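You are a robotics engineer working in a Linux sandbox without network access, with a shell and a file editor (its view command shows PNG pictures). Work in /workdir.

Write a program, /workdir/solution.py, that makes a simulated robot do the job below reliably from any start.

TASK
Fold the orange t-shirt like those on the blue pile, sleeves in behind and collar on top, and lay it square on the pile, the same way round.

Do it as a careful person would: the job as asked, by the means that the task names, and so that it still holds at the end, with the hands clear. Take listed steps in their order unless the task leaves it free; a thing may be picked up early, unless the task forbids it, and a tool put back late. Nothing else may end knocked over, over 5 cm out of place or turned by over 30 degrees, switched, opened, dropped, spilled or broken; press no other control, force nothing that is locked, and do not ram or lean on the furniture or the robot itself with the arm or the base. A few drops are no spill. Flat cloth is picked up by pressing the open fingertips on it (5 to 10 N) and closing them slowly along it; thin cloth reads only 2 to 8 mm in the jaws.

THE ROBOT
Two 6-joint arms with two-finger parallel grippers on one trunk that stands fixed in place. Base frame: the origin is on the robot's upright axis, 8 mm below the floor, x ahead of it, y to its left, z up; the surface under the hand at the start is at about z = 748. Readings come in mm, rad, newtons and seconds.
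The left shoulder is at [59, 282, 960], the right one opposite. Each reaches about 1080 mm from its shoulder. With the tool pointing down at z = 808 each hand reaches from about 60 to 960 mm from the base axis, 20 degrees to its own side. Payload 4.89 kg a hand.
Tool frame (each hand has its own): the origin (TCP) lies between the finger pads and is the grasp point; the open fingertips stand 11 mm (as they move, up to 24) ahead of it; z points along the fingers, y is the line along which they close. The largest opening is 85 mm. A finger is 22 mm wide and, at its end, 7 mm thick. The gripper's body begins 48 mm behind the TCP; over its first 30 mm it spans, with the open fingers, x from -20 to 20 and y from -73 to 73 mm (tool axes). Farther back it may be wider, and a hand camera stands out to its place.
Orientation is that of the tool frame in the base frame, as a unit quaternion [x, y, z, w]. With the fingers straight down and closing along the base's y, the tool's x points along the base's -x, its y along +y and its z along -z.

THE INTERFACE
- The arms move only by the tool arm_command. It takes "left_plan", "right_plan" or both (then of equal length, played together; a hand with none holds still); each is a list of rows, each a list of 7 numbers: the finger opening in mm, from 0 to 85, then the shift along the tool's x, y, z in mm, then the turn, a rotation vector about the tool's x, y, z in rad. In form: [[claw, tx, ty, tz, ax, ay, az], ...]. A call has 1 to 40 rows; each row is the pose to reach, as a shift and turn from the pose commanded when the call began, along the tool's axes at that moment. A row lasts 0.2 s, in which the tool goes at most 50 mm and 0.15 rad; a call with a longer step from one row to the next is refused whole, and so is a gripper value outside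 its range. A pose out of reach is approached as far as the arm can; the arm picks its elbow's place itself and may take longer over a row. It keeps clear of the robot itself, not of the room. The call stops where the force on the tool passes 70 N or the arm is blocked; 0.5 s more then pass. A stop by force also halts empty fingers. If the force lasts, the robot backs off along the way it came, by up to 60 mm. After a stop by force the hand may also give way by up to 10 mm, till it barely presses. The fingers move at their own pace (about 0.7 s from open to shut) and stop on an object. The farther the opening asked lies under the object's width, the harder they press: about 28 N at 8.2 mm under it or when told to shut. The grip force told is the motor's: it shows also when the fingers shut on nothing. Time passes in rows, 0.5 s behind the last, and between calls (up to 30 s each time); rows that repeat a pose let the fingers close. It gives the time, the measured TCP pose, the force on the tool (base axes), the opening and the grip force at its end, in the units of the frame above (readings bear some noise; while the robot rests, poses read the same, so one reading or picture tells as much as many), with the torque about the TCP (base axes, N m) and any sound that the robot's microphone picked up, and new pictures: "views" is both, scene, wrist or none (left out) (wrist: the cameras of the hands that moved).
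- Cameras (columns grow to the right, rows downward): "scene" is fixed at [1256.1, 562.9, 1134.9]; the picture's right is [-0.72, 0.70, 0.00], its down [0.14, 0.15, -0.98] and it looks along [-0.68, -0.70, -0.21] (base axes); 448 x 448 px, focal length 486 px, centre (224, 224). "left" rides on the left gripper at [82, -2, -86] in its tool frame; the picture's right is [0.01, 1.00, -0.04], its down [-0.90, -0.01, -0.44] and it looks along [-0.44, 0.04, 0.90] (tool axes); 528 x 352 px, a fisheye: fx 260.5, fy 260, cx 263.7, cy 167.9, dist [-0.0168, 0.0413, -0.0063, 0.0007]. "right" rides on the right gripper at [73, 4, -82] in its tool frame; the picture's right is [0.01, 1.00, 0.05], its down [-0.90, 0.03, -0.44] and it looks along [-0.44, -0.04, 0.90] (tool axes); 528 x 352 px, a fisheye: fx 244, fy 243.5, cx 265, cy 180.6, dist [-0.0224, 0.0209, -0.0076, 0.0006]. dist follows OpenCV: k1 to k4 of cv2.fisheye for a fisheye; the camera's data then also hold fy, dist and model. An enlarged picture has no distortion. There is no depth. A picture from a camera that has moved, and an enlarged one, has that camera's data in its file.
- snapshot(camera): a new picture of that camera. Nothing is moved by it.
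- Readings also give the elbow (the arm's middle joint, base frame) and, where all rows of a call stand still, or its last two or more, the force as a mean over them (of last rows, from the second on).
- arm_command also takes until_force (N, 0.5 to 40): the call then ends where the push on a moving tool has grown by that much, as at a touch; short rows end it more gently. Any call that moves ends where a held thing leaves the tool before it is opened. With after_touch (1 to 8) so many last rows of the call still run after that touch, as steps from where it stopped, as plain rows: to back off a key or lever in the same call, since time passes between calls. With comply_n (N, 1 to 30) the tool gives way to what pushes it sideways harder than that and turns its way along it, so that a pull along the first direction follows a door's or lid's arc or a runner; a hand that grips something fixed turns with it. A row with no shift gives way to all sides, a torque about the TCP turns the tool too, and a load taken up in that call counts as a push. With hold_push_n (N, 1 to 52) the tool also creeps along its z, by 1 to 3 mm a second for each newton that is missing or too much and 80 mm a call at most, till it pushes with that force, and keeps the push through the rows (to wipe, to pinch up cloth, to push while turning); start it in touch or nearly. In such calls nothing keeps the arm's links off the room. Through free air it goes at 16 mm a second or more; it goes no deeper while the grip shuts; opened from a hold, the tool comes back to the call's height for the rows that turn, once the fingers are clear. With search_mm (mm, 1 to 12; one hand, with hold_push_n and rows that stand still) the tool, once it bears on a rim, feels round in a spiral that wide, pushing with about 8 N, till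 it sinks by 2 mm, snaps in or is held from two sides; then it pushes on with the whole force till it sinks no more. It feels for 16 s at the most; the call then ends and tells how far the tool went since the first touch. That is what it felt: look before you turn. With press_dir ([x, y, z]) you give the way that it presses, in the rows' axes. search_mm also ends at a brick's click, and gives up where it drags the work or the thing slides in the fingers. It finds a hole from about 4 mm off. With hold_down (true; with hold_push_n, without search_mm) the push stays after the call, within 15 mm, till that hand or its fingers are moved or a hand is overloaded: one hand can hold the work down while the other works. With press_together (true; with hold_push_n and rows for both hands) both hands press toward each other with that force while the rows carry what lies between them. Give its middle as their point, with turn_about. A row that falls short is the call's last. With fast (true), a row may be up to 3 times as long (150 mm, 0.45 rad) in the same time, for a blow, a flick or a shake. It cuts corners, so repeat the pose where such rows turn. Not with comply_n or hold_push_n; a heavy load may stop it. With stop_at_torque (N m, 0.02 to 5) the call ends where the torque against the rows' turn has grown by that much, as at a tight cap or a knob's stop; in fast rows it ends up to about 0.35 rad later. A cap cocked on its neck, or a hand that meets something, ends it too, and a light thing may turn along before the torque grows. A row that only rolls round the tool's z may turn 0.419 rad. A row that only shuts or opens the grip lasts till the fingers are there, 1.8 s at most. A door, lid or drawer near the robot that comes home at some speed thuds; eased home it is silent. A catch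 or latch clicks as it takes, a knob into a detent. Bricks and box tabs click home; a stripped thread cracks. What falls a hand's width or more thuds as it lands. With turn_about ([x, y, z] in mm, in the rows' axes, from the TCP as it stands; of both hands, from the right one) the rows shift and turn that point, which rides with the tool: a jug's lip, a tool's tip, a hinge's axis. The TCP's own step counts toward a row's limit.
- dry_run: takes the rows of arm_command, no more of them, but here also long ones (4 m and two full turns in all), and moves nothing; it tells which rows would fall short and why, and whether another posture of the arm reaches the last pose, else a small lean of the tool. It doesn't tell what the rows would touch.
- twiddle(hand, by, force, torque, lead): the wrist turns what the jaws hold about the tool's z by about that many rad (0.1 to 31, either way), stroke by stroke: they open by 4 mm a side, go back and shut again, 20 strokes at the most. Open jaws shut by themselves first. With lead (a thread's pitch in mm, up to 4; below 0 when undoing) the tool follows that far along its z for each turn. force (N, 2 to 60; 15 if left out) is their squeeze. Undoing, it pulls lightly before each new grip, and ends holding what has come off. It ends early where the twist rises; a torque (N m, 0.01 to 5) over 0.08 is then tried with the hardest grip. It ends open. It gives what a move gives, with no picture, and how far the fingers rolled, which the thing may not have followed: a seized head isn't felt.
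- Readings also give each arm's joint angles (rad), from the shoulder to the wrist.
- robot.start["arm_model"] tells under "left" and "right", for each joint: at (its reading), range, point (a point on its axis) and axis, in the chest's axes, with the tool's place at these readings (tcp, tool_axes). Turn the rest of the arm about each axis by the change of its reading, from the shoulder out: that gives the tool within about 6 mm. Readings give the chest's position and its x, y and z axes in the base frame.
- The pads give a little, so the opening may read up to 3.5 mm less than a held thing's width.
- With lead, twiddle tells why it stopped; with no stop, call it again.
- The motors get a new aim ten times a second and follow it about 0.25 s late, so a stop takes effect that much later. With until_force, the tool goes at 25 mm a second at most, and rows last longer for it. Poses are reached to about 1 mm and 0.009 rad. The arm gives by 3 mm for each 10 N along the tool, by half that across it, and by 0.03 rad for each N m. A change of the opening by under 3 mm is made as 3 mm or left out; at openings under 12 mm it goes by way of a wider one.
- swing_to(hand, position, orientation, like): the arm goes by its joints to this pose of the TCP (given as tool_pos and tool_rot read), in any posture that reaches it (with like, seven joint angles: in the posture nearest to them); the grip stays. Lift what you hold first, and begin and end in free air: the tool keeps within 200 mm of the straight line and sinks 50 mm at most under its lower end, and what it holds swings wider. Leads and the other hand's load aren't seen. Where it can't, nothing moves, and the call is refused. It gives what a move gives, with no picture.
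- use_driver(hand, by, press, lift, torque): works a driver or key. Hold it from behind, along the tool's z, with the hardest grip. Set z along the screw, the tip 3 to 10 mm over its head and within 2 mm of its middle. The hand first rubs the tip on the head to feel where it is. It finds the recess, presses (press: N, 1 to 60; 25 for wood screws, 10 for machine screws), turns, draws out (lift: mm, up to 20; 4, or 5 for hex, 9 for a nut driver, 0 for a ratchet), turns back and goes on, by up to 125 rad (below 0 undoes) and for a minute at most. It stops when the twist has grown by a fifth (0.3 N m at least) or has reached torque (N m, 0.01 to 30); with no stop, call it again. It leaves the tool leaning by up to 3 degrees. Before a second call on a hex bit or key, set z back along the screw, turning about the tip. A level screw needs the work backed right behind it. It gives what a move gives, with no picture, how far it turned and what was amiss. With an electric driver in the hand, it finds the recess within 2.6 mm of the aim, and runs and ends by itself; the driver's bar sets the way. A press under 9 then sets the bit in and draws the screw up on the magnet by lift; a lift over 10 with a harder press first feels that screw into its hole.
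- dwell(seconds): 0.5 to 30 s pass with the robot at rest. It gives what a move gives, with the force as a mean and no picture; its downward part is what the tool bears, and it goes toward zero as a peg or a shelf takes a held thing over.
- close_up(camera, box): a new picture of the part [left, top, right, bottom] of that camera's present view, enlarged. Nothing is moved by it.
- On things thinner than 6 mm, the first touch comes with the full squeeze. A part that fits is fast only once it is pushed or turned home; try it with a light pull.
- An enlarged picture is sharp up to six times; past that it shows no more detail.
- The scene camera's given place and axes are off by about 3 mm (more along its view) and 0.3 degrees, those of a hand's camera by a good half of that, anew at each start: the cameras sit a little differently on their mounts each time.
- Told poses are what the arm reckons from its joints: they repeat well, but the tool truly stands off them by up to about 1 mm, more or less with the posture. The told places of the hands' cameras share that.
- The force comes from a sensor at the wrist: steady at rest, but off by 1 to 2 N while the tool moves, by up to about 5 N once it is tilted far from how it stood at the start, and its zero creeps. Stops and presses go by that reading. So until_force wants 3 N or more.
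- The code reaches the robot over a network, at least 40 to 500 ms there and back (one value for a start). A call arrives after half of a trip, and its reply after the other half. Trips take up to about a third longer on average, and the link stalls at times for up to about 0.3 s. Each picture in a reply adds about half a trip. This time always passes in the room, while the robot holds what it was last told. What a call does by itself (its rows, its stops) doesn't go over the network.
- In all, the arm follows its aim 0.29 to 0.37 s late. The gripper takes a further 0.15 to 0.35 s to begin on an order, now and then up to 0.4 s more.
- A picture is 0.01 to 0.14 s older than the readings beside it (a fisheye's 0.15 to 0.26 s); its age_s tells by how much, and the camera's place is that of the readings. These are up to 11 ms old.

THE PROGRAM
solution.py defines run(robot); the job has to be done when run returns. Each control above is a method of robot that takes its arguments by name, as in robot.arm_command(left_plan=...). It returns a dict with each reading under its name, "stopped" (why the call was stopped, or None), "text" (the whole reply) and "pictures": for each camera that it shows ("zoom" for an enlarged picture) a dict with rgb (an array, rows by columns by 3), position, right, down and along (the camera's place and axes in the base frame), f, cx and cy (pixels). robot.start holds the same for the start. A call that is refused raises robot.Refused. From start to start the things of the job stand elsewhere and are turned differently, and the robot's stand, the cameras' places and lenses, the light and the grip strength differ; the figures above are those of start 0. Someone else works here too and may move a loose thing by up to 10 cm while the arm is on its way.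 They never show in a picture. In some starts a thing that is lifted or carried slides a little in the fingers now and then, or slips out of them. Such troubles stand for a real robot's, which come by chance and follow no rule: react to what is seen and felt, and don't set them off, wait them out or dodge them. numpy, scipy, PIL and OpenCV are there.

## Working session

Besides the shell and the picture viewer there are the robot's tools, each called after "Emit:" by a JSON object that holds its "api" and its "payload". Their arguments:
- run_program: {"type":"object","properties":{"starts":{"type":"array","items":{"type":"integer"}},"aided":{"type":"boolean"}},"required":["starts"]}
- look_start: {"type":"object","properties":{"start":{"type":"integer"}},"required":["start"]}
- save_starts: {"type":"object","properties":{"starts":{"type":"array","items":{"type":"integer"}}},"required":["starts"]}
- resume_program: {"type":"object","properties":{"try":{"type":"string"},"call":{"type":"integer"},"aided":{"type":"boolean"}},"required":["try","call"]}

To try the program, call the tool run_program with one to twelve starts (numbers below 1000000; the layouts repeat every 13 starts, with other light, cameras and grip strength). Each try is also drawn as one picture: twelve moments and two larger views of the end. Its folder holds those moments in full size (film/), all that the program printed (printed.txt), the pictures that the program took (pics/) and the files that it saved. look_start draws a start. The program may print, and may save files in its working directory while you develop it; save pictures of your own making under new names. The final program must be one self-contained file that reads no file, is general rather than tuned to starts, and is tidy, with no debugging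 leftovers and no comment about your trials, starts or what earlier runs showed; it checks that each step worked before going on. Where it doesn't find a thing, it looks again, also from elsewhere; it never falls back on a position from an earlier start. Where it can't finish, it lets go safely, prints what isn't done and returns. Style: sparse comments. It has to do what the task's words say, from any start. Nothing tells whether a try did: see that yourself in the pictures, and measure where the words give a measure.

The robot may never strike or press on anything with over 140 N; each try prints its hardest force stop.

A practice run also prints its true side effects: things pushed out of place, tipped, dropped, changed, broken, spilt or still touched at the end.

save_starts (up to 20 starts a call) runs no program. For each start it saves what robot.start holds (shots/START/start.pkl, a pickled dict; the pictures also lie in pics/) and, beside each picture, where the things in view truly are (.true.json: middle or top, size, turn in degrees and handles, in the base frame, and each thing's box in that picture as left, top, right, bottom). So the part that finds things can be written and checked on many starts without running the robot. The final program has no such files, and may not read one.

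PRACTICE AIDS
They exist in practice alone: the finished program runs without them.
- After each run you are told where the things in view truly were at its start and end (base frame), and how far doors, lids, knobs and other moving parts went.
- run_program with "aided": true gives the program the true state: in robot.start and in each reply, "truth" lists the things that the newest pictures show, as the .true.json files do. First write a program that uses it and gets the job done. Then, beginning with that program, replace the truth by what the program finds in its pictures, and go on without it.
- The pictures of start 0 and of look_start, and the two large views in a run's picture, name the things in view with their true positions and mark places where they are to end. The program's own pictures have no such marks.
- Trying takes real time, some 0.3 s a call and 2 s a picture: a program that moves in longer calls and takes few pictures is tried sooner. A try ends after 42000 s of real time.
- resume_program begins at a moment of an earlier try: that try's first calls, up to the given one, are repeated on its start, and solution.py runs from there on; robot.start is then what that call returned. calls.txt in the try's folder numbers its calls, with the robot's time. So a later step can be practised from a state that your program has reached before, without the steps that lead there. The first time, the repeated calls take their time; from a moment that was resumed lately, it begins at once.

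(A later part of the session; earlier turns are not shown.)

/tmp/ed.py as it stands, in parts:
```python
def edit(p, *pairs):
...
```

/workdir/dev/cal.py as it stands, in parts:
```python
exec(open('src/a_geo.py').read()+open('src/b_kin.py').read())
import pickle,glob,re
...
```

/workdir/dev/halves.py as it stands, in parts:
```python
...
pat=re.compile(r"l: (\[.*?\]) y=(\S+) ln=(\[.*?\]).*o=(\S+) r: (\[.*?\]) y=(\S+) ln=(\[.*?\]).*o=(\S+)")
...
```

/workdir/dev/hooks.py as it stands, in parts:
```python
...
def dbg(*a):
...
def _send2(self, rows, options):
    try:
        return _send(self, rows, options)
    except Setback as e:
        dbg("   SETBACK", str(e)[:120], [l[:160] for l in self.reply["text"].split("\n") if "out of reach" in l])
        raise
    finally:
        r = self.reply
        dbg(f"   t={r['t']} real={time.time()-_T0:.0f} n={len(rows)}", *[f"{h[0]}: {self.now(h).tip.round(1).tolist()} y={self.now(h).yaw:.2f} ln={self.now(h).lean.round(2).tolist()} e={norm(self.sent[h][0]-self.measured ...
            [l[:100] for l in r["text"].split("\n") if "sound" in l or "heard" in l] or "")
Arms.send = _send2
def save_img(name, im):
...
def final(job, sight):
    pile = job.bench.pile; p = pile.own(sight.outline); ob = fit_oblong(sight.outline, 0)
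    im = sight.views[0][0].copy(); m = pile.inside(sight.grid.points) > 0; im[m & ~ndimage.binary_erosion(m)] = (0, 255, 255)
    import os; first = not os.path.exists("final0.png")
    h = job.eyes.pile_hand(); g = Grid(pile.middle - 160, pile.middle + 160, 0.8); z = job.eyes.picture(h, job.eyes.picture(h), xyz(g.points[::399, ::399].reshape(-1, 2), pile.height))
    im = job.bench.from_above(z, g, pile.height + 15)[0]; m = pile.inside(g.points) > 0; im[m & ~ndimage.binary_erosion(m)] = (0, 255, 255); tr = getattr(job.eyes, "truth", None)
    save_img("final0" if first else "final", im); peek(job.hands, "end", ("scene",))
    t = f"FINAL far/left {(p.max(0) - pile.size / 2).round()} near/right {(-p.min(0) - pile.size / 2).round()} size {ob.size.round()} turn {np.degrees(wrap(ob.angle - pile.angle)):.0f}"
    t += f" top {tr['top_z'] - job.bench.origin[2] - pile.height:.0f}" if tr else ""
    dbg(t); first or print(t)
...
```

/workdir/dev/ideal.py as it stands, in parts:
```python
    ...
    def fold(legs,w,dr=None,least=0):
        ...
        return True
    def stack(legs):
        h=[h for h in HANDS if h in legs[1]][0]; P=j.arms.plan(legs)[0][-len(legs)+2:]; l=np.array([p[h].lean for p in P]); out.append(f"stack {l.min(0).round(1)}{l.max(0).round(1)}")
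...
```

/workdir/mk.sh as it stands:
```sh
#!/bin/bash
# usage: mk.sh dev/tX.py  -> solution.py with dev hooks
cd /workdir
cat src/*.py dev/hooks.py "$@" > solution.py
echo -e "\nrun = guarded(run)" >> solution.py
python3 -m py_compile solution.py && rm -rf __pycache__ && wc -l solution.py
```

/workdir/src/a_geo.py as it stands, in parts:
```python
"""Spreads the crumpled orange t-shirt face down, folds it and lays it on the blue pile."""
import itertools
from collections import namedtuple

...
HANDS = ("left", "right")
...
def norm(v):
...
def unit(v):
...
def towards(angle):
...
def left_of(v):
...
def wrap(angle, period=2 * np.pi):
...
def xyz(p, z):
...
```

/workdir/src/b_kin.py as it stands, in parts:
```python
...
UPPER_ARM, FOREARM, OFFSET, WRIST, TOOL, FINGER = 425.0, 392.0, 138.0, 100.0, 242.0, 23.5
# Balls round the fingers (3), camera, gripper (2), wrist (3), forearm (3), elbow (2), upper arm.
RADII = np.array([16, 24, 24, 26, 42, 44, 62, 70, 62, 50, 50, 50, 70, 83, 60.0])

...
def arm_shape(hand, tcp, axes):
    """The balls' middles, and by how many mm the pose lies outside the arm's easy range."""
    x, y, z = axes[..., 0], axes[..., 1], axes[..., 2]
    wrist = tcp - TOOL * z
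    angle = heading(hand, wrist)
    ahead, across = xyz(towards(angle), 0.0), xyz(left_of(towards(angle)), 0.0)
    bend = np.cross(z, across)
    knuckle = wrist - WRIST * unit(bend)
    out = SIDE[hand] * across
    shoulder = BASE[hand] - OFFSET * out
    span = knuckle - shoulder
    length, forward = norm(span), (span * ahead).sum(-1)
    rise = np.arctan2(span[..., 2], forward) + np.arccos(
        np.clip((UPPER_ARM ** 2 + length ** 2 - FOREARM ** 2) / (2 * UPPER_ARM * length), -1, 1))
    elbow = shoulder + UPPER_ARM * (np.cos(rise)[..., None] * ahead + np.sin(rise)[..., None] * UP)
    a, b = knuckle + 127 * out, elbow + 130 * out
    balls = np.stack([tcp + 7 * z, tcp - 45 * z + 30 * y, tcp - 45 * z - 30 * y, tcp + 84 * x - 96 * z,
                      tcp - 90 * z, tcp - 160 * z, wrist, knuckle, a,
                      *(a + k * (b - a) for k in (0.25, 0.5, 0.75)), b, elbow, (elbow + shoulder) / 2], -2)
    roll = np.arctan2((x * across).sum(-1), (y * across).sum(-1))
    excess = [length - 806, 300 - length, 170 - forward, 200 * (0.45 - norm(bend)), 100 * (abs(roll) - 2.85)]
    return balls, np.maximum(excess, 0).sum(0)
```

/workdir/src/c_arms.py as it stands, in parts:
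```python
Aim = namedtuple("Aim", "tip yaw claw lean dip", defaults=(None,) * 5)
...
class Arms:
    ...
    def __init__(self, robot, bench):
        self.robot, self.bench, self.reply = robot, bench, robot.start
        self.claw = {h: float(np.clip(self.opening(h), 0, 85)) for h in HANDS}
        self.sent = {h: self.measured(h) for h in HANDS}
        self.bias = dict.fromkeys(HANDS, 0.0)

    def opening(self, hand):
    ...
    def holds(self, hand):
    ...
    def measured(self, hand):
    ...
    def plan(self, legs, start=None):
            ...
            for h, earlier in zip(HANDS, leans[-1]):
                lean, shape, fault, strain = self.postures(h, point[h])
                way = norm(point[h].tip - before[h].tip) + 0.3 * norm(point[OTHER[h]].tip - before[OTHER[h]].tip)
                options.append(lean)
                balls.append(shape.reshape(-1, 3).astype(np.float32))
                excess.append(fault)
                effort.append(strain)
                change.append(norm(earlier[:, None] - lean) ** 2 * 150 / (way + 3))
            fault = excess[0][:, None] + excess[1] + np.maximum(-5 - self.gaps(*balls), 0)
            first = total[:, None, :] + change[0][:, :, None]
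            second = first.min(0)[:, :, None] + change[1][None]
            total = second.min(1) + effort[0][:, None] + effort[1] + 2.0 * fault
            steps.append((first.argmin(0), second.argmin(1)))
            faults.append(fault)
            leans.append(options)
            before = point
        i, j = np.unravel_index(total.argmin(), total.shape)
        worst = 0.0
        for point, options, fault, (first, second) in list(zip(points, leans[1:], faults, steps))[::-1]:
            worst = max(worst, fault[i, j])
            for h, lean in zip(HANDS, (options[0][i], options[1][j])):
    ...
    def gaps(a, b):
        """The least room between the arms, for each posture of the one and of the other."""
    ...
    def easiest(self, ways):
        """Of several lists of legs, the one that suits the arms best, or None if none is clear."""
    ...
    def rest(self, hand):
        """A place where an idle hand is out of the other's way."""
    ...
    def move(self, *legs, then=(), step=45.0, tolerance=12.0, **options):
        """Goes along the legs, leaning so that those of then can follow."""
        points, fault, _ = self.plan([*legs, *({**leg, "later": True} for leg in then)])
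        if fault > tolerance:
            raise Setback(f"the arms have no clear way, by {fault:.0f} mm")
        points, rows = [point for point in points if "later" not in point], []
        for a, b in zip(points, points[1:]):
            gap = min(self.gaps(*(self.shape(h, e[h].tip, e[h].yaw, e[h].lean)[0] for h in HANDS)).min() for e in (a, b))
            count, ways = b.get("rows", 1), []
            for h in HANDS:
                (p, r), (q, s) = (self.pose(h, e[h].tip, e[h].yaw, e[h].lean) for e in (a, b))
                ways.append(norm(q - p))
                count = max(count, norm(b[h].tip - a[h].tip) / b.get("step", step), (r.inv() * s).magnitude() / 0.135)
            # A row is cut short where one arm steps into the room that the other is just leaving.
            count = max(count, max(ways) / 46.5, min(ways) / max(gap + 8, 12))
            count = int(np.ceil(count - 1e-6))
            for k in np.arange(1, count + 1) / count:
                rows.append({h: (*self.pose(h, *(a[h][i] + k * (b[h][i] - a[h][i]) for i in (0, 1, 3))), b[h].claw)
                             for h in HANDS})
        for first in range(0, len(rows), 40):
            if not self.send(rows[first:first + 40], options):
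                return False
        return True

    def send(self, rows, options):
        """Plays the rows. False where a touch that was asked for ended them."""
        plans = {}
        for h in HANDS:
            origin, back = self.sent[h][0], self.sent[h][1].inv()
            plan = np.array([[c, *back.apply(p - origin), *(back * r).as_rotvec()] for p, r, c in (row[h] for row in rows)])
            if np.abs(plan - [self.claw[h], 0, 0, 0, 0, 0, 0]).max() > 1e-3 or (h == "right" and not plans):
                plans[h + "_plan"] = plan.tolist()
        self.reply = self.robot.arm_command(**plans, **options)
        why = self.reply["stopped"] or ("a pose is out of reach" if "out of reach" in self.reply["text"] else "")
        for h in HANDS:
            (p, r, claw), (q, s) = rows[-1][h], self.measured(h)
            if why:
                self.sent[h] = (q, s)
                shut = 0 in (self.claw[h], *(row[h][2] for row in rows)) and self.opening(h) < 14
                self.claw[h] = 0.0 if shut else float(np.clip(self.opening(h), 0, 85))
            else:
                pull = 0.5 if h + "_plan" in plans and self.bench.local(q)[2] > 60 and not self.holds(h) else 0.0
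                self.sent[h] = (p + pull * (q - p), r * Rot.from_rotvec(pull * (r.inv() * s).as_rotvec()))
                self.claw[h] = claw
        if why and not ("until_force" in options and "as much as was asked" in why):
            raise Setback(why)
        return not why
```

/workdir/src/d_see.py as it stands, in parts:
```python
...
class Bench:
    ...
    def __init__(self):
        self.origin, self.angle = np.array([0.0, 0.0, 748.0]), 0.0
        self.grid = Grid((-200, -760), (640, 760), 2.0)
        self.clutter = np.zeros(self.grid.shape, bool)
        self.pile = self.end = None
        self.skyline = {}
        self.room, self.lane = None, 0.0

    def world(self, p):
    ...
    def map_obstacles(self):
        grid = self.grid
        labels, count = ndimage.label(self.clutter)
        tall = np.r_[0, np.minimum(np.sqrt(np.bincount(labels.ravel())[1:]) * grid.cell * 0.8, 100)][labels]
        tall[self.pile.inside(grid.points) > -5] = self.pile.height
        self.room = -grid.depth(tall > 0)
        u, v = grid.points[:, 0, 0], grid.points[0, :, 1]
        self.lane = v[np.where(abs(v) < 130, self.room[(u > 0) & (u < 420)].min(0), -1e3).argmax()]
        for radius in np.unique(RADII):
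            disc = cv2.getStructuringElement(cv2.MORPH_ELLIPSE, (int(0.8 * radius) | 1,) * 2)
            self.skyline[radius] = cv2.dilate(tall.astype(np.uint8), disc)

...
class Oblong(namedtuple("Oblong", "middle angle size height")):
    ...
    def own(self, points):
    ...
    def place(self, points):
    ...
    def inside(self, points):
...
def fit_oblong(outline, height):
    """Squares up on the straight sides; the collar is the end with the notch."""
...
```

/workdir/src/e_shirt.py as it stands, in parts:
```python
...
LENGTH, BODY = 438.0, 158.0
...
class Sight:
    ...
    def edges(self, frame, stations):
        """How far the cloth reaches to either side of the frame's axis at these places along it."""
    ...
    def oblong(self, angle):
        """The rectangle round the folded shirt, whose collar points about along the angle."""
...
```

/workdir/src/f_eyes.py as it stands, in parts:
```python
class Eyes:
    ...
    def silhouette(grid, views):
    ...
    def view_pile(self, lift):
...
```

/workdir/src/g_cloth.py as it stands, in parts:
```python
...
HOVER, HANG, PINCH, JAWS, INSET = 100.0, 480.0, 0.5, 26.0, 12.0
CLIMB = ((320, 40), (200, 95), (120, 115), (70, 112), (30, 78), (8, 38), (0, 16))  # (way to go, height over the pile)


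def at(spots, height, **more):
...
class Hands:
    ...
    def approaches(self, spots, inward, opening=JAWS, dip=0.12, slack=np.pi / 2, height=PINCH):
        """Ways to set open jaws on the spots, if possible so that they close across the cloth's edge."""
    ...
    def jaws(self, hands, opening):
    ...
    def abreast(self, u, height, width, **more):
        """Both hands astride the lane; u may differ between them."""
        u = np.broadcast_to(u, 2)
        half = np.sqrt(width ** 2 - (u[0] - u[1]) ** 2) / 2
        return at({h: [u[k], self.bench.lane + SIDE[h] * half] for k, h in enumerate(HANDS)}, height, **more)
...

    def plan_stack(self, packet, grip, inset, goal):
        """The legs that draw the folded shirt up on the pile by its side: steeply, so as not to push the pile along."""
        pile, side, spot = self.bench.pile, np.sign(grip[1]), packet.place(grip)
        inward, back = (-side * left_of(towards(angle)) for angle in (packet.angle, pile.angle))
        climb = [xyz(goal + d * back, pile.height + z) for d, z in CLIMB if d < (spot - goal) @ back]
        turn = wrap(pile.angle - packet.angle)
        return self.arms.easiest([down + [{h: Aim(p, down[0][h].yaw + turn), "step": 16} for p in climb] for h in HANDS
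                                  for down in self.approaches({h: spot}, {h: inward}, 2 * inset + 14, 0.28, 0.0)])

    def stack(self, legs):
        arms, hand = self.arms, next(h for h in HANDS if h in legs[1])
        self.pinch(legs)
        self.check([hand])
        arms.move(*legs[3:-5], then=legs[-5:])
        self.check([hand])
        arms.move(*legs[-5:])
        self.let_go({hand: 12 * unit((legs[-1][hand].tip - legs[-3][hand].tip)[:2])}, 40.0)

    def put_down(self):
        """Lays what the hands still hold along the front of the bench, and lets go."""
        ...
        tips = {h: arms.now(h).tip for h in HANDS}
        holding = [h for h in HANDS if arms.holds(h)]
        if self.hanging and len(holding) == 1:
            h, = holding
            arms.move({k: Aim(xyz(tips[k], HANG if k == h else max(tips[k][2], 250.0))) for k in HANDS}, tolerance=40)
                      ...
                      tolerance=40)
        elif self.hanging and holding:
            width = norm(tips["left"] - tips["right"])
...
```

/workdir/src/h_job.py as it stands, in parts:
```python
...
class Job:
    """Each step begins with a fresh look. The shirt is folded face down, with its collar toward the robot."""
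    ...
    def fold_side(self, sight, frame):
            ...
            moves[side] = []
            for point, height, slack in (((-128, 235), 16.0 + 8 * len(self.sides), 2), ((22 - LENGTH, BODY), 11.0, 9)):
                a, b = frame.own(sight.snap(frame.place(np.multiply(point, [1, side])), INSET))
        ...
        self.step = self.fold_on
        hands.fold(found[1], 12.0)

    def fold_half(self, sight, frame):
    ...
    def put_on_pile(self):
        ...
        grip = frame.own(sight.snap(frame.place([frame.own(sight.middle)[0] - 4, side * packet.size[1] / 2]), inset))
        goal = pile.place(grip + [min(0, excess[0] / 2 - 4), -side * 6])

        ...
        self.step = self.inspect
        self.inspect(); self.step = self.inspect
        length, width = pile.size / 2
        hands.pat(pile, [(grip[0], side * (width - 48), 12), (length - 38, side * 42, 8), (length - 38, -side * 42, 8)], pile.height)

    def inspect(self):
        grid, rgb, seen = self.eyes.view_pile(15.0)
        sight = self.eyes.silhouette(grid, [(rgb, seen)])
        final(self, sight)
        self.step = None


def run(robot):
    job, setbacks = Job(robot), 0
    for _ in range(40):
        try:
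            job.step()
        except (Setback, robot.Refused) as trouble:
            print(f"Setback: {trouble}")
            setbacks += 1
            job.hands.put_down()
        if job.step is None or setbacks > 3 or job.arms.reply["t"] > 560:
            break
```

View /workdir/pics/m.png

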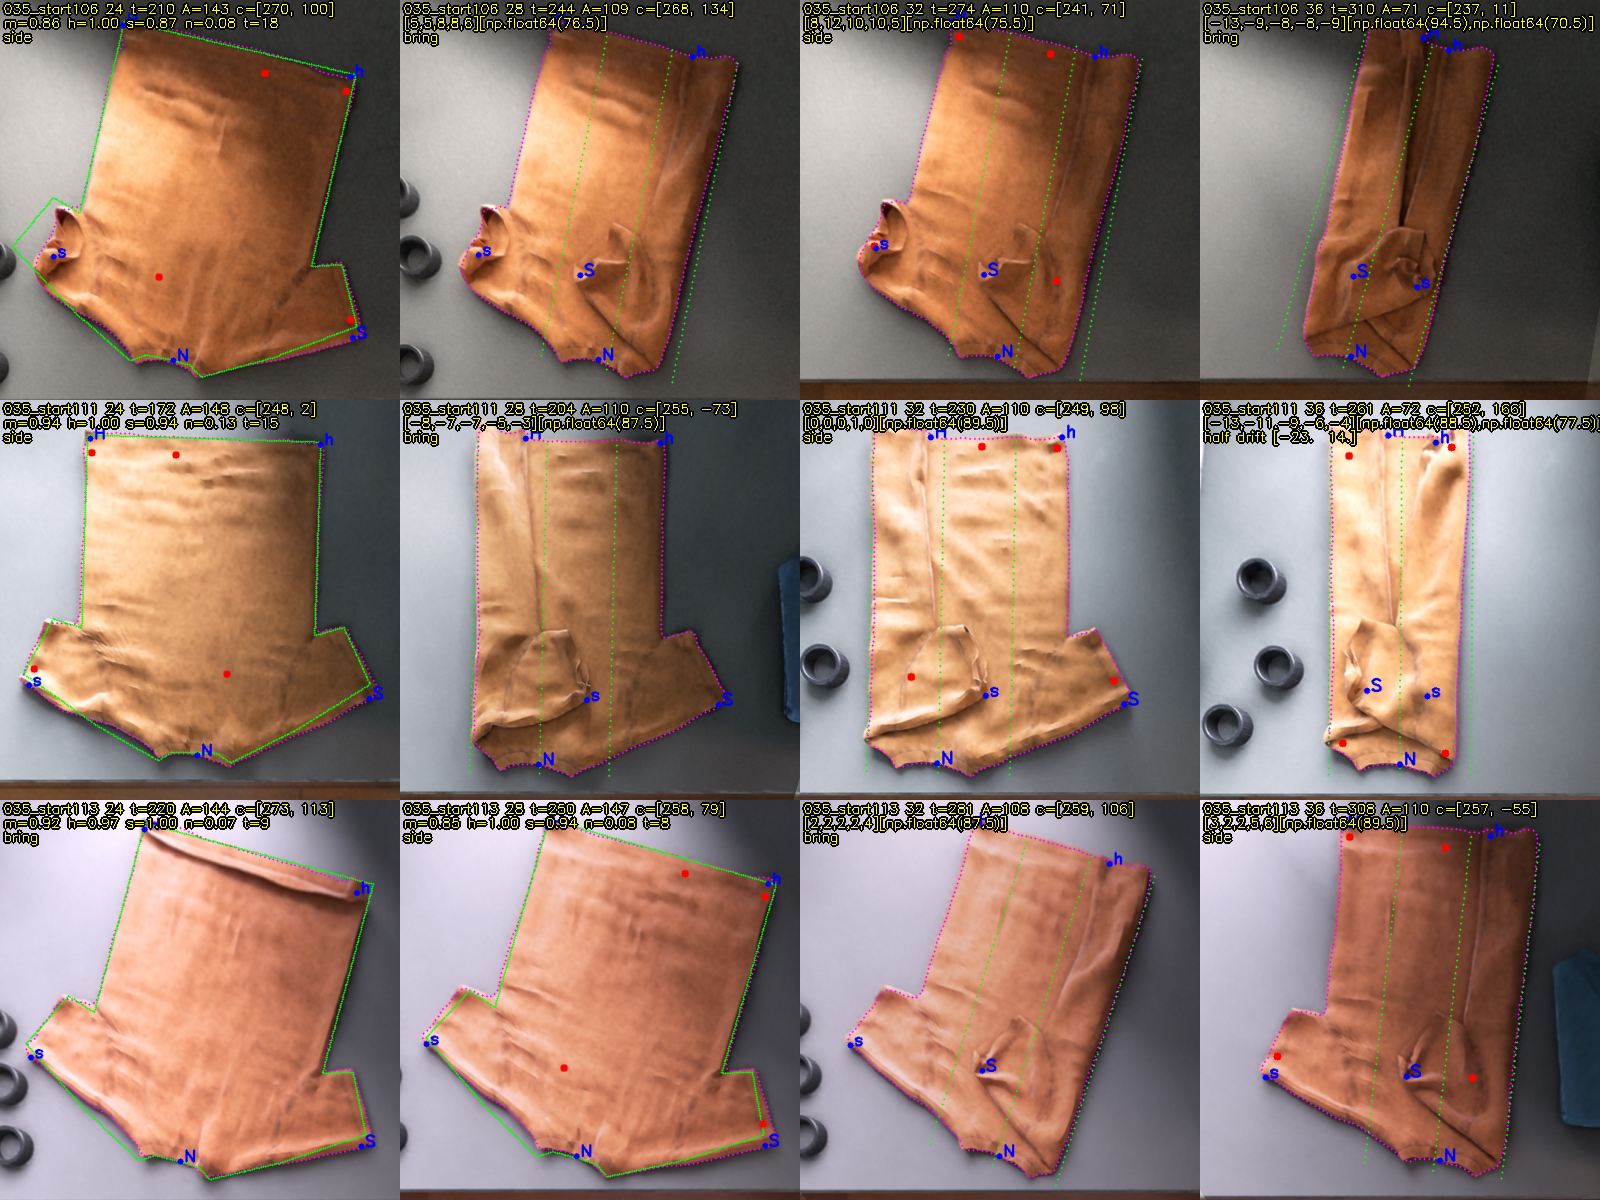

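```bash
cd /workdir
cd dev; python3 - <<'E'
from ed import edit
edit('b_kin.py',
("gripper (2), wrist (3)","gripper (2), wrist (5)"),
("44, 62, 70, 62, 50","44, 62, 64, 66, 56, 62, 50"),
("    knuckle = wrist - WRIST * unit(bend)\n","    knuckle = wrist - WRIST * unit(bend)\n"),
("tcp - 160 * z, wrist, knuckle, a,","tcp - 160 * z, wrist, knuckle, knuckle - 20 * unit(bend), (knuckle + a) / 2, a,"))
edit('c_arms.py',
("        self.bias = dict.fromkeys(HANDS, 0.0)\n","        self.bias, self.margin = dict.fromkeys(HANDS, 0.0), -5.0\n"),
("""            fault = excess[0][:, None] + excess[1] + np.maximum(-5 - self.gaps(*balls), 0)
""","""            overlap = self.margin - self.gaps(*balls)
            fault = excess[0][:, None] + excess[1] + np.maximum(overlap, 0)
"""),
("effort[1] + 2.0 * fault\n","effort[1] + 2.0 * fault + 0.015 * np.maximum(overlap + 20, 0)\n"),
("min(ways) / max(gap + 8, 12))","min(ways) / max(gap - self.margin, 12))"),
("""        why = self.reply["stopped"] or ("a pose is out of reach" if "out of reach" in self.reply["text"] else "")
""","""        why, text = self.reply["stopped"], self.reply["text"]
        if not why and "out of reach" in text and max(norm(rows[-1][h][0] - self.measured(h)[0]) for h in HANDS) > 7:
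            why = "a pose is out of reach"
            self.margin += 7.0 * ("the other arm" in text)
"""))
edit('d_see.py',
("        self.room, self.lane = None, 0.0\n","        self.room, self.lane, self.lane_width = None, 0.0, 0.0\n"),
("""        self.lane = v[np.where(abs(v) < 130, self.room[(u > 0) & (u < 420)].min(0), -1e3).argmax()]
""","""        free = np.where(abs(v) < 130, self.room[(u > 0) & (u < 420)].min(0), -1e3)
        self.lane, self.lane_width = v[free.argmax()], max(2 * free.max(), 300.0)
"""))
edit('g_cloth.py',
("        u = np.broadcast_to(u, 2)\n","        u, width = np.broadcast_to(u, 2), min(width, self.bench.lane_width - 100)\n"),
(("    def plan_stack(","    def stack("),'''    def plan_stack(self, packet, grip, inset, goal):
        """The legs that draw the folded shirt up on the pile by its side: steeply, so as not to push the pile along."""
        pile, side, spot = self.bench.pile, np.sign(grip[1]), packet.place(grip)
        angle = pile.angle + SAG * side
        inward, back = (-side * left_of(towards(a)) for a in (packet.angle, angle))
        ways = []
        for h in HANDS:
            downs = self.approaches({h: spot}, {h: inward}, 2 * inset + 14, 0.28, 0.0)
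            for (hover, *down), pitch, roll in itertools.product(downs, np.arange(-0.15, 0.7, 0.15), (-0.2, 0, 0.25, 0.45)):
                down = [{**leg, h: leg[h]._replace(lean=pitch * towards(packet.angle) + leg[h].dip)} for leg in down]
                climb = [Aim(xyz(goal + d * back, pile.height + z), hover[h].yaw + wrap(angle - packet.angle),
                             lean=pitch * towards(angle) - roll * (1 - d / CLIMB[0][0]) * back)
                         for d, z in CLIMB if d < (spot - goal) @ back]
                ways.append([hover, *down, *({h: aim, "step": 16} for aim in climb)])
        return self.arms.easiest(ways)

'''),
("height over the pile)\n","height over the pile)\nSAG = 0.06  # by this angle a folded shirt that hangs from its side sags toward its collar\n"),
("""        holding = [h for h in HANDS if arms.holds(h)]
        if self.hanging and len(holding) == 1:
""","""        holding = [h for h in HANDS if self.hanging and arms.holds(h)]
        if len(holding) == 1:
"""),
("        elif self.hanging and holding:","        elif holding:"))
edit('h_job.py',
("16.0 + 8 * len(self.sides), 2), ((22 - LENGTH, BODY), 11.0, 9))","16.0 + 8 * len(self.sides), 10), ((22 - LENGTH, BODY), 11.0, 0))"),
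("""        hands.fold(found[1], 12.0)
""","""        if hands.fold(found[1], 12.0) and len(self.sides) == 2:
            hands.pat(frame, [(-55, self.half - 36, 5), (-55, 36 - self.half, 5), (-132, -22, 7), (-132, 22, 7)])
"""),
("[min(0, excess[0] / 2 - 4), -side * 6]","[0, -side * 6]"),
("        self.inspect(); self.step = self.inspect\n",""),
(("    def inspect(",None),'''    def inspect(self):
        grid, rgb, seen = self.eyes.view_pile(15.0)
        sight, pile = self.eyes.silhouette(grid, [(rgb, seen)]), self.bench.pile
        final(self, sight)
        outline = pile.own(sight.outline)
        self.misfit = abs(np.array([outline.max(0), -outline.min(0)]) - pile.size / 2).max()
        self.step = None if pile.inside(sight.middle) > 0 else self.press

    def withdraw(self):
        arms = self.arms
        for move in (self.hands.put_down, lambda: self.hands.jaws(HANDS, 60.0),
                     lambda: arms.move({h: arms.rest(h) for h in HANDS}, tolerance=25)):
            with contextlib.suppress(Setback, arms.robot.Refused):
                move()


def run(robot):
    job, setbacks = Job(robot), 0
    for _ in range(50):
        try:
            job.hands.put_down()
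            job.step()
        except (Setback, robot.Refused) as trouble:
            print(f"Setback: {trouble}")
            setbacks += 1
        if job.step is None or setbacks > 8 or job.arms.reply["t"] > 620:
            break
    job.withdraw()
    if job.step:
        print(f"Not done: the shirt does not lie folded on the pile; gave up at the step '{job.step.__name__}'.")
    elif job.misfit > 25:
        print(f"Not quite done: the folded shirt lies on the pile, but {job.misfit:.0f} mm off its edges.")
    else:
        print(f"Done: the folded shirt lies on the pile, within {job.misfit:.0f} mm of its edges.")
'''))
edit('a_geo.py',("import itertools\n","import contextlib\nimport itertools\n"))
E
cat ideal.py; cd ..; time python3 dev/ideal.py
```

```text
import sys; sys.argv=['','none']
exec(open('/workdir/dev/policy.py').read())
# whole fold sequence on ideal silhouettes
for n in range(13):
    j=mockjob(n); j.bench.clutter=ndimage.binary_opening(j.bench.clutter,iterations=6); j.bench.map_obstacles(); st={"f":Frame(np.array([25.,j.bench.lane]),np.pi),"half":False}; out[:]=[n,j.bench.lane]; t=time.time()
    def look(*a):
        put(j.arms,j.eyes.posts); j.arms.claw=dict.fromkeys(HANDS,85.)
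        lim=[s*(92 if s in j.sides else 300) for s in (-1,1)]; P=PATTERN[(PATTERN[:,1]>=lim[0])&(PATTERN[:,1]<=lim[1])]
        if st["half"]: P=np.c_[np.minimum(-460-P[:,0],-230),P[:,1]]
        s=synth(st["f"].place(P)); s.neckline=lambda f:0; return s
    j.eyes.look=look; j.eyes.look_at_pile=lambda:None
    def slide(legs,*a):
        h=[h for h in HANDS if h in legs[1]][0]; p,q=legs[2][h],legs[-1][h]; f=st["f"]; st["f"]=Frame(q.tip[:2]+turned(f.origin-p.tip[:2],q.yaw-p.yaw),f.angle+q.yaw-p.yaw); out.append(f"{sum(h in legs[1] for h in HANDS)}h{st['f'].origin.round()}{np.degrees(wrap(st['f'].angle-np.pi)):.0f}")
    j.hands.slide=slide
    def mark(t,*a):
        if t in("side","half"): out.append(t)
    of=j.hands.fold
    def fold(legs,w,dr=None,least=0):
        of(legs,w); out.pop()
        if dr:
            st["half"]=True; d=(legs[-1]["left"].tip-legs[2]["left"].tip)[:2]; d=d-391*unit(d); st["f"]=st["f"]._replace(origin=st["f"].origin+d); out.append(round(norm(d)))
        return True
    def stack(legs):
        h=[h for h in HANDS if h in legs[1]][0]; P=j.arms.plan(legs)[0][-len(legs)+2:]; l=np.array([p[h].lean for p in P]); out.append(f"stack {l.min(0).round(1)}{l.max(0).round(1)}")
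    j.hands.stack=stack
    j.hands.fold=fold; j.step=j.spread; j.inspect=lambda:None; ez=j.arms.easiest; j.arms.easiest=lambda w:(lambda r:(r is None and sys._getframe(2).f_code.co_name=="pat" and out.append("NO"),r)[1])(ez(w))
    try:
        for k in range(10):
            j.step()
            if j.step==j.inspect: break
    except Exception as e: out.append(repr(e)+str([t.name for t in traceback.extract_tb(e.__traceback__)[1:]]))
    print(*out,round(time.time()-t))
0 52.0 2h[  6. 112.]-4 side 2h[  6. -63.]-4 side pat 1h[ 31. -67.]-4 half 296 pat 1h[-166.  -32.]-4 stack [-0. -0.][0.  0.2] pat 21
1 16.0 side 2h[ 25. -84.]0 side pat half 281 pat 1h[-199.  -36.]0 stack [ 0.1 -0.3][0.1 0.3] pat 16
2 52.0 side side pat half 221 pat stack [ 0.3 -0. ][0.3 0.3] pat 9
3 36.0 side 2h[ 25. 161.]0 side pat half 176 pat stack [-0. -0.][0.  0.2] pat 11
4 46.0 side 2h[ 25. -79.]0 side pat half 176 pat 1h[-173.  -34.]0 stack [-0. -0.][0.  0.2] pat 15
5 -30.0 side 2h[25. 20.]0 side pat half 176 pat stack [ 0. -0.][0.  0.3] pat 10
6 14.0 side side pat half 176 pat stack [-0.  -0.2][0.  0.3] pat 9
7 -2.0 side 2h[ 25. 173.]0 side pat half 176 pat stack [ 0. -0.][ 0. -0.] pat 10
8 60.0 side 2h[ 25. 235.]0 side pat half 176 pat stack [ 0. -0.][ 0. -0.] pat 10
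9 44.0 side 2h[ 25. -81.]0 side pat half 221 pat 1h[-156.  -51.]0 stack [ 0.1 -0.3][0.1 0.2] pat 14
10 76.0 side 2h[ 25. -99.]0 side pat half 266 pat 1h[-146.  -19.]0 stack [-0. -0.][0.  0.2] pat 15
11 14.0 side side pat half 176 pat stack [ 0. -0.][0.  0.3] pat 8
12 -26.0 2h[  6. -58.]-4 side 2h[15. 69.]-11 side pat 1h[63. 55.]-11 half 236 pat stack [-0. -0.][0.  0.2] pat 13
real	2m45.610s
user	4m39.996s
sys	0m0.332s
```

```bash
cd /workdir; python3 - <<'E'
s=open('dev/hooks.py').read()
s=s.replace('import os; first = not os.path.exists("final0.png")','first = False').replace("ob = fit_oblong(sight.outline, 0)","ob = sight.oblong(pile.angle)")
s=s.replace("        r = self.reply\n        dbg(","        r = self.reply\n        if 'out of reach' in r['text']: dbg('   SHORT', [l[:200] for l in r['text'].split('\\n') if 'out of reach' in l])\n        dbg(")
open('dev/hooks.py','w').write(s)
E
./mk.sh
```

```text
1506 solution.py
```

Emit:
{"api": "run_program", "payload": {"starts": [117,118,119,121,122,123,124,125,126,127,128,129], "aided": true}}

```text
start 117: the program ran to its end; ended at 419 s after 166 calls; force stops 0; side effects: none; picture: runs/036_start117/film.png
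truly, at the start (base frame, mm): orange t-shirt middle [906.0, -282.0, 774.0], its own corners (two of the hem, then the upper outer ends) [[920.0, -295.0, 749.0], [911.0, -229.0, 749.0], [904.0, -187.0, 753.0], [938.0, -375.0, 749.0]], the middle of its top edge [950.0, -176.0, 749.0], 24% lying open; folded blue t-shirt middle [751.0, -605.0, 779.0], turned -101.0 degrees
truly, at the end (base frame, mm): orange t-shirt middle [736.0, -597.0, 802.0], its own corners (two of the hem, then the upper outer ends) [[820.0, -605.0, 799.0], [817.0, -662.0, 796.0], [769.0, -542.0, 807.0], [752.0, -597.0, 797.0]], the middle of its top edge [844.0, -629.0, 791.0], 27% lying open
FINAL far/left [ 5. 15.] near/right [6. 1.] size [220. 200.] turn 5 top 34
Done: the folded shirt lies on the pile, within 15 mm of its edges.

start 118: the program ran to its end; ended at 630 s after 243 calls; force stops 0; side effects: none; picture: runs/036_start118/film.png
truly, at the start (base frame, mm): orange t-shirt middle [824.0, -247.0, 760.0], its own corners (two of the hem, then the upper outer ends) [[830.0, -265.0, 736.0], [852.0, -202.0, 736.0], [864.0, -162.0, 740.0], [811.0, -345.0, 736.0]], the middle of its top edge [910.0, -172.0, 736.0], 24% lying open; folded blue t-shirt middle [591.0, -539.0, 766.0], turned -130.0 degrees; folded blue t-shirt middle [594.0, -552.0, 745.0], turned -133.0 degrees
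truly, at the end (base frame, mm): orange t-shirt middle [840.0, -285.0, 739.0], its own corners (two of the hem, then the upper outer ends) [[1094.0, -266.0, 746.0], [945.0, -494.0, 746.0], [671.0, -331.0, 746.0], [855.0, -51.0, 744.0]], the middle of its top edge [675.0, -211.0, 736.0], 81% lying open; folded blue t-shirt middle [591.0, -539.0, 766.0], turned -130.0 degrees; folded blue t-shirt middle [594.0, -552.0, 745.0], turned -133.0 degrees
Not done: the shirt does not lie folded on the pile; gave up at the step 'spread'.

start 119: the program ran to its end; ended at 374 s after 156 calls; force stops 0; side effects: none; picture: runs/036_start119/film.png
truly, at the start (base frame, mm): orange t-shirt middle [771.0, 229.0, 768.0], its own corners (two of the hem, then the upper outer ends) [[789.0, 233.0, 744.0], [730.0, 263.0, 744.0], [692.0, 282.0, 748.0], [866.0, 203.0, 743.0]], the middle of its top edge [708.0, 326.0, 744.0], 24% lying open; shade ring middle [575.0, 554.0, 751.0], turned 86.0 degrees; enamel shade middle [468.0, 665.0, 756.0], turned 78.0 degrees; shade ring middle [449.0, 487.0, 751.0], turned 21.0 degrees; shade ring middle [629.0, 621.0, 751.0], turned 16.0 degrees; enamel shade middle [348.0, 791.0, 756.0], turned -4.0 degrees
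truly, at the end (base frame, mm): orange t-shirt middle [934.0, -42.0, 797.0], its own corners (two of the hem, then the upper outer ends) [[992.0, 27.0, 798.0], [1004.0, -1.0, 796.0], [951.0, -25.0, 798.0], [884.0, -14.0, 793.0]], the middle of its top edge [1024.0, 7.0, 786.0], 26% lying open; shade ring middle [449.0, 487.0, 751.0], turned 21.0 degrees; shade ring middle [575.0, 554.0, 751.0], turned 86.0 degrees; enamel shade middle [468.0, 665.0, 756.0], turned 78.0 degrees; shade ring middle [629.0, 621.0, 751.0], turned 16.0 degrees
FINAL far/left [-7. 18.] near/right [-9.  2.] size [204. 206.] turn -1 top 49
Done: the folded shirt lies on the pile, within 18 mm of its edges.

start 121: the program ran to its end; ended at 420 s after 169 calls; force stops 0; side effects: none; picture: runs/036_start121/film.png
truly, at the start (base frame, mm): orange t-shirt middle [850.0, -173.0, 771.0], its own corners (two of the hem, then the upper outer ends) [[869.0, -177.0, 747.0], [829.0, -124.0, 747.0], [803.0, -90.0, 751.0], [924.0, -239.0, 746.0]], the middle of its top edge [838.0, -58.0, 747.0], 24% lying open; folded blue t-shirt middle [742.0, -498.0, 777.0], turned -95.0 degrees; folded blue t-shirt middle [752.0, -506.0, 755.0], turned -97.0 degrees; shade ring middle [703.0, 231.0, 754.0], turned 40.0 degrees; shade ring middle [776.0, 200.0, 754.0], turned -41.0 degrees; enamel shade middle [780.0, 347.0, 758.0], turned 40.0 degrees
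truly, at the end (base frame, mm): orange t-shirt middle [732.0, -497.0, 799.0], its own corners (two of the hem, then the upper outer ends) [[819.0, -483.0, 797.0], [820.0, -546.0, 793.0], [767.0, -456.0, 810.0], [742.0, -399.0, 797.0]], the middle of its top edge [845.0, -517.0, 792.0], 27% lying open
FINAL far/left [5. 9.] near/right [-1.  7.] size [217. 198.] turn 3 top 36
Done: the folded shirt lies on the pile, within 9 mm of its edges.

start 122: the program ran to its end; ended at 435 s after 156 calls; force stops 0; side effects: none; picture: runs/036_start122/film.png
truly, at the start (base frame, mm): orange t-shirt middle [846.0, -219.0, 767.0], its own corners (two of the hem, then the upper outer ends) [[856.0, -235.0, 742.0], [865.0, -169.0, 743.0], [870.0, -127.0, 747.0], [853.0, -317.0, 742.0]], the middle of its top edge [917.0, -128.0, 743.0], 24% lying open; folded blue t-shirt middle [679.0, -598.0, 772.0], turned -103.0 degrees; folded blue t-shirt middle [688.0, -608.0, 751.0], turned -106.0 degrees; shade ring middle [749.0, 100.0, 750.0], turned -4.0 degrees
truly, at the end (base frame, mm): orange t-shirt middle [674.0, -599.0, 796.0], its own corners (two of the hem, then the upper outer ends) [[766.0, -591.0, 792.0], [743.0, -656.0, 790.0], [717.0, -562.0, 801.0], [695.0, -572.0, 794.0]], the middle of its top edge [781.0, -634.0, 784.0], 26% lying open; folded blue t-shirt middle [679.0, -598.0, 772.0], turned -103.0 degrees
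FINAL far/left [ 9. -3.] near/right [-8.  7.] size [220. 186.] turn -2 top 35
Done: the folded shirt lies on the pile, within 9 mm of its edges.

start 123: the program ran to its end; ended at 491 s after 196 calls; force stops 0; side effects: none; picture: runs/036_start123/film.png
truly, at the start (base frame, mm): orange t-shirt middle [749.0, 13.0, 767.0], its own corners (two of the hem, then the upper outer ends) [[763.0, 0.0, 743.0], [752.0, 66.0, 743.0], [744.0, 107.0, 747.0], [785.0, -79.0, 742.0]], the middle of its top edge [789.0, 120.0, 743.0], 24% lying open; folded blue t-shirt middle [714.0, -375.0, 773.0], turned -98.0 degrees; folded blue t-shirt middle [724.0, -384.0, 751.0], turned -100.0 degrees; shade ring middle [713.0, 406.0, 750.0], turned 23.0 degrees; shade ring middle [788.0, 353.0, 750.0], turned 18.0 degrees
truly, at the end (base frame, mm): orange t-shirt middle [705.0, -374.0, 797.0], its own corners (two of the hem, then the upper outer ends) [[813.0, -347.0, 789.0], [777.0, -421.0, 788.0], [744.0, -448.0, 800.0], [688.0, -322.0, 792.0]], the middle of its top edge [821.0, -381.0, 785.0], 27% lying open; folded blue t-shirt middle [714.0, -375.0, 773.0], turned -98.0 degrees
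FINAL far/left [11.  6.] near/right [ 0. 14.] size [227. 203.] turn -2 top 42
Done: the folded shirt lies on the pile, within 14 mm of its edges.

start 124: the program ran to its end; ended at 392 s after 156 calls; force stops 0; side effects: none; picture: runs/036_start124/film.png
truly, at the start (base frame, mm): orange t-shirt middle [786.0, 75.0, 775.0], its own corners (two of the hem, then the upper outer ends) [[804.0, 70.0, 750.0], [767.0, 125.0, 750.0], [742.0, 160.0, 754.0], [857.0, 7.0, 750.0]], the middle of its top edge [778.0, 190.0, 750.0], 24% lying open; shade ring middle [641.0, 442.0, 758.0], turned -38.0 degrees; shade ring middle [721.0, 385.0, 758.0], turned 4.0 degrees; folded blue t-shirt middle [834.0, -314.0, 780.0], turned -82.0 degrees; folded blue t-shirt middle [845.0, -320.0, 759.0], turned -85.0 degrees
truly, at the end (base frame, mm): orange t-shirt middle [819.0, -320.0, 804.0], its own corners (two of the hem, then the upper outer ends) [[908.0, -288.0, 803.0], [897.0, -365.0, 803.0], [848.0, -285.0, 805.0], [805.0, -255.0, 799.0]], the middle of its top edge [928.0, -305.0, 792.0], 28% lying open; shade ring middle [641.0, 442.0, 758.0], turned -38.0 degrees; enamel shade middle [697.0, 543.0, 762.0], turned 50.0 degrees
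FINAL far/left [2. 2.] near/right [ 5. 13.] size [225. 197.] turn -1 top 37
Done: the folded shirt lies on the pile, within 13 mm of its edges.

start 125: the program ran to its end; ended at 649 s after 240 calls; force stops 0; side effects: none; picture: runs/036_start125/film.png
truly, at the start (base frame, mm): orange t-shirt middle [782.0, -23.0, 759.0], its own corners (two of the hem, then the upper outer ends) [[798.0, -33.0, 734.0], [774.0, 30.0, 735.0], [758.0, 69.0, 739.0], [835.0, -106.0, 734.0]], the middle of its top edge [800.0, 90.0, 735.0], 24% lying open; shade ring middle [622.0, 357.0, 742.0], turned 18.0 degrees; shade ring middle [708.0, 350.0, 742.0], turned -30.0 degrees; enamel shade middle [617.0, 502.0, 746.0], turned 47.0 degrees; folded blue t-shirt middle [866.0, -331.0, 764.0], turned -78.0 degrees; shade ring middle [804.0, 399.0, 742.0], turned -23.0 degrees; folded blue t-shirt middle [878.0, -336.0, 743.0], turned -81.0 degrees
truly, at the end (base frame, mm): orange t-shirt middle [812.0, 214.0, 741.0], its own corners (two of the hem, then the upper outer ends) [[1018.0, 256.0, 743.0], [1042.0, 205.0, 746.0], [716.0, 224.0, 755.0], [671.0, 267.0, 742.0]], the middle of its top edge [619.0, 168.0, 735.0], 53% lying open; enamel shade middle [617.0, 502.0, 746.0], turned 47.0 degrees; shade ring middle [622.0, 357.0, 742.0], turned 18.0 degrees
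Setback: stopped in row 1 (left hand): the held thing left the tool; the commanded pose is now the measured one
Setback: stopped in row 4 (right hand): the held thing left the tool; the commanded pose is now the measured one
Not done: the shirt does not lie folded on the pile; gave up at the step 'fold_on'.

start 126: the program ran to its end; ended at 484 s after 169 calls; force stops 0; side effects: none; picture: runs/036_start126/film.png
truly, at the start (base frame, mm): orange t-shirt middle [767.0, 367.0, 761.0], its own corners (two of the hem, then the upper outer ends) [[786.0, 367.0, 736.0], [734.0, 408.0, 736.0], [700.0, 434.0, 740.0], [856.0, 323.0, 736.0]], the middle of its top edge [725.0, 474.0, 736.0], 24% lying open; shade ring middle [439.0, 594.0, 744.0], turned -26.0 degrees; shade ring middle [506.0, 643.0, 744.0], turned 59.0 degrees; shade ring middle [564.0, 694.0, 744.0], turned 1.0 degrees; enamel shade middle [376.0, 749.0, 748.0], turned 24.0 degrees; enamel shade middle [308.0, 911.0, 748.0], turned 50.0 degrees
truly, at the end (base frame, mm): orange t-shirt middle [880.0, 41.0, 791.0], its own corners (two of the hem, then the upper outer ends) [[948.0, 94.0, 789.0], [950.0, 56.0, 785.0], [889.0, 92.0, 804.0], [815.0, 72.0, 785.0]], the middle of its top edge [962.0, 94.0, 778.0], 25% lying open; shade ring middle [439.0, 594.0, 744.0], turned -26.0 degrees; shade ring middle [506.0, 643.0, 744.0], turned 59.0 degrees; shade ring middle [564.0, 694.0, 744.0], turned 1.0 degrees; enamel shade middle [376.0, 749.0, 748.0], turned 24.0 degrees
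FINAL far/left [-16.   7.] near/right [4. 6.] size [212. 198.] turn 3 top 39
Done: the folded shirt lies on the pile, within 16 mm of its edges.

start 127: the program ran to its end; ended at 458 s after 179 calls; force stops 0; side effects: none; picture: runs/036_start127/film.png
truly, at the start (base frame, mm): orange t-shirt middle [835.0, -235.0, 774.0], its own corners (two of the hem, then the upper outer ends) [[853.0, -242.0, 750.0], [819.0, -184.0, 750.0], [797.0, -148.0, 754.0], [902.0, -308.0, 749.0]], the middle of its top edge [834.0, -120.0, 750.0], 24% lying open; shade ring middle [776.0, 228.0, 757.0], turned -3.0 degrees; folded blue t-shirt middle [763.0, -537.0, 780.0], turned -100.0 degrees; shade ring middle [865.0, 158.0, 757.0], turned -7.0 degrees; folded blue t-shirt middle [772.0, -547.0, 758.0], turned -103.0 degrees; enamel shade middle [858.0, 334.0, 762.0], turned -4.0 degrees
truly, at the end (base frame, mm): orange t-shirt middle [753.0, -533.0, 803.0], its own corners (two of the hem, then the upper outer ends) [[850.0, -472.0, 809.0], [834.0, -569.0, 801.0], [791.0, -495.0, 805.0], [727.0, -502.0, 799.0]], the middle of its top edge [856.0, -557.0, 792.0], 25% lying open
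FINAL far/left [2. 7.] near/right [-4.  1.] size [219. 191.] turn 0 top 35
Done: the folded shirt lies on the pile, within 7 mm of its edges.

start 128: the program ran to its end; ended at 359 s after 146 calls; force stops 0; side effects: none; picture: runs/036_start128/film.png
truly, at the start (base frame, mm): orange t-shirt middle [828.0, -228.0, 756.0], its own corners (two of the hem, then the upper outer ends) [[847.0, -231.0, 731.0], [801.0, -182.0, 732.0], [772.0, -152.0, 736.0], [909.0, -286.0, 731.0]], the middle of its top edge [802.0, -116.0, 732.0], 24% lying open; shade ring middle [672.0, 166.0, 739.0], turned 30.0 degrees; shade ring middle [749.0, 166.0, 739.0], turned 0.0 degrees; folded blue t-shirt middle [739.0, -555.0, 761.0], turned -92.0 degrees; folded blue t-shirt middle [750.0, -563.0, 740.0], turned -95.0 degrees; enamel shade middle [738.0, 314.0, 743.0], turned -4.0 degrees
truly, at the end (base frame, mm): orange t-shirt middle [726.0, -554.0, 784.0], its own corners (two of the hem, then the upper outer ends) [[805.0, -558.0, 781.0], [815.0, -591.0, 783.0], [758.0, -516.0, 789.0], [749.0, -458.0, 780.0]], the middle of its top edge [825.0, -572.0, 773.0], 27% lying open; enamel shade middle [695.0, 473.0, 743.0], turned -17.0 degrees
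FINAL far/left [-5.  7.] near/right [8. 9.] size [214. 204.] turn 5 top 38
Done: the folded shirt lies on the pile, within 9 mm of its edges.

start 129: the program ran to its end; ended at 493 s after 169 calls; force stops 0; side effects: none; picture: runs/036_start129/film.png
truly, at the start (base frame, mm): orange t-shirt middle [913.0, -241.0, 761.0], its own corners (two of the hem, then the upper outer ends) [[928.0, -253.0, 737.0], [914.0, -187.0, 737.0], [905.0, -146.0, 741.0], [951.0, -332.0, 736.0]], the middle of its top edge [950.0, -132.0, 737.0], 24% lying open; folded blue t-shirt middle [744.0, -615.0, 767.0], turned -99.0 degrees; shade ring middle [720.0, 101.0, 744.0], turned -57.0 degrees; folded blue t-shirt middle [754.0, -624.0, 745.0], turned -101.0 degrees; shade ring middle [838.0, 65.0, 744.0], turned -21.0 degrees
truly, at the end (base frame, mm): orange t-shirt middle [729.0, -616.0, 790.0], its own corners (two of the hem, then the upper outer ends) [[831.0, -562.0, 791.0], [822.0, -697.0, 781.0], [716.0, -690.0, 786.0], [755.0, -623.0, 782.0]], the middle of its top edge [833.0, -626.0, 782.0], 28% lying open
FINAL far/left [-3. 19.] near/right [ 6. 12.] size [218. 213.] turn 4 top 38
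Done: the folded shirt lies on the pile, within 19 mm of its edges.
```

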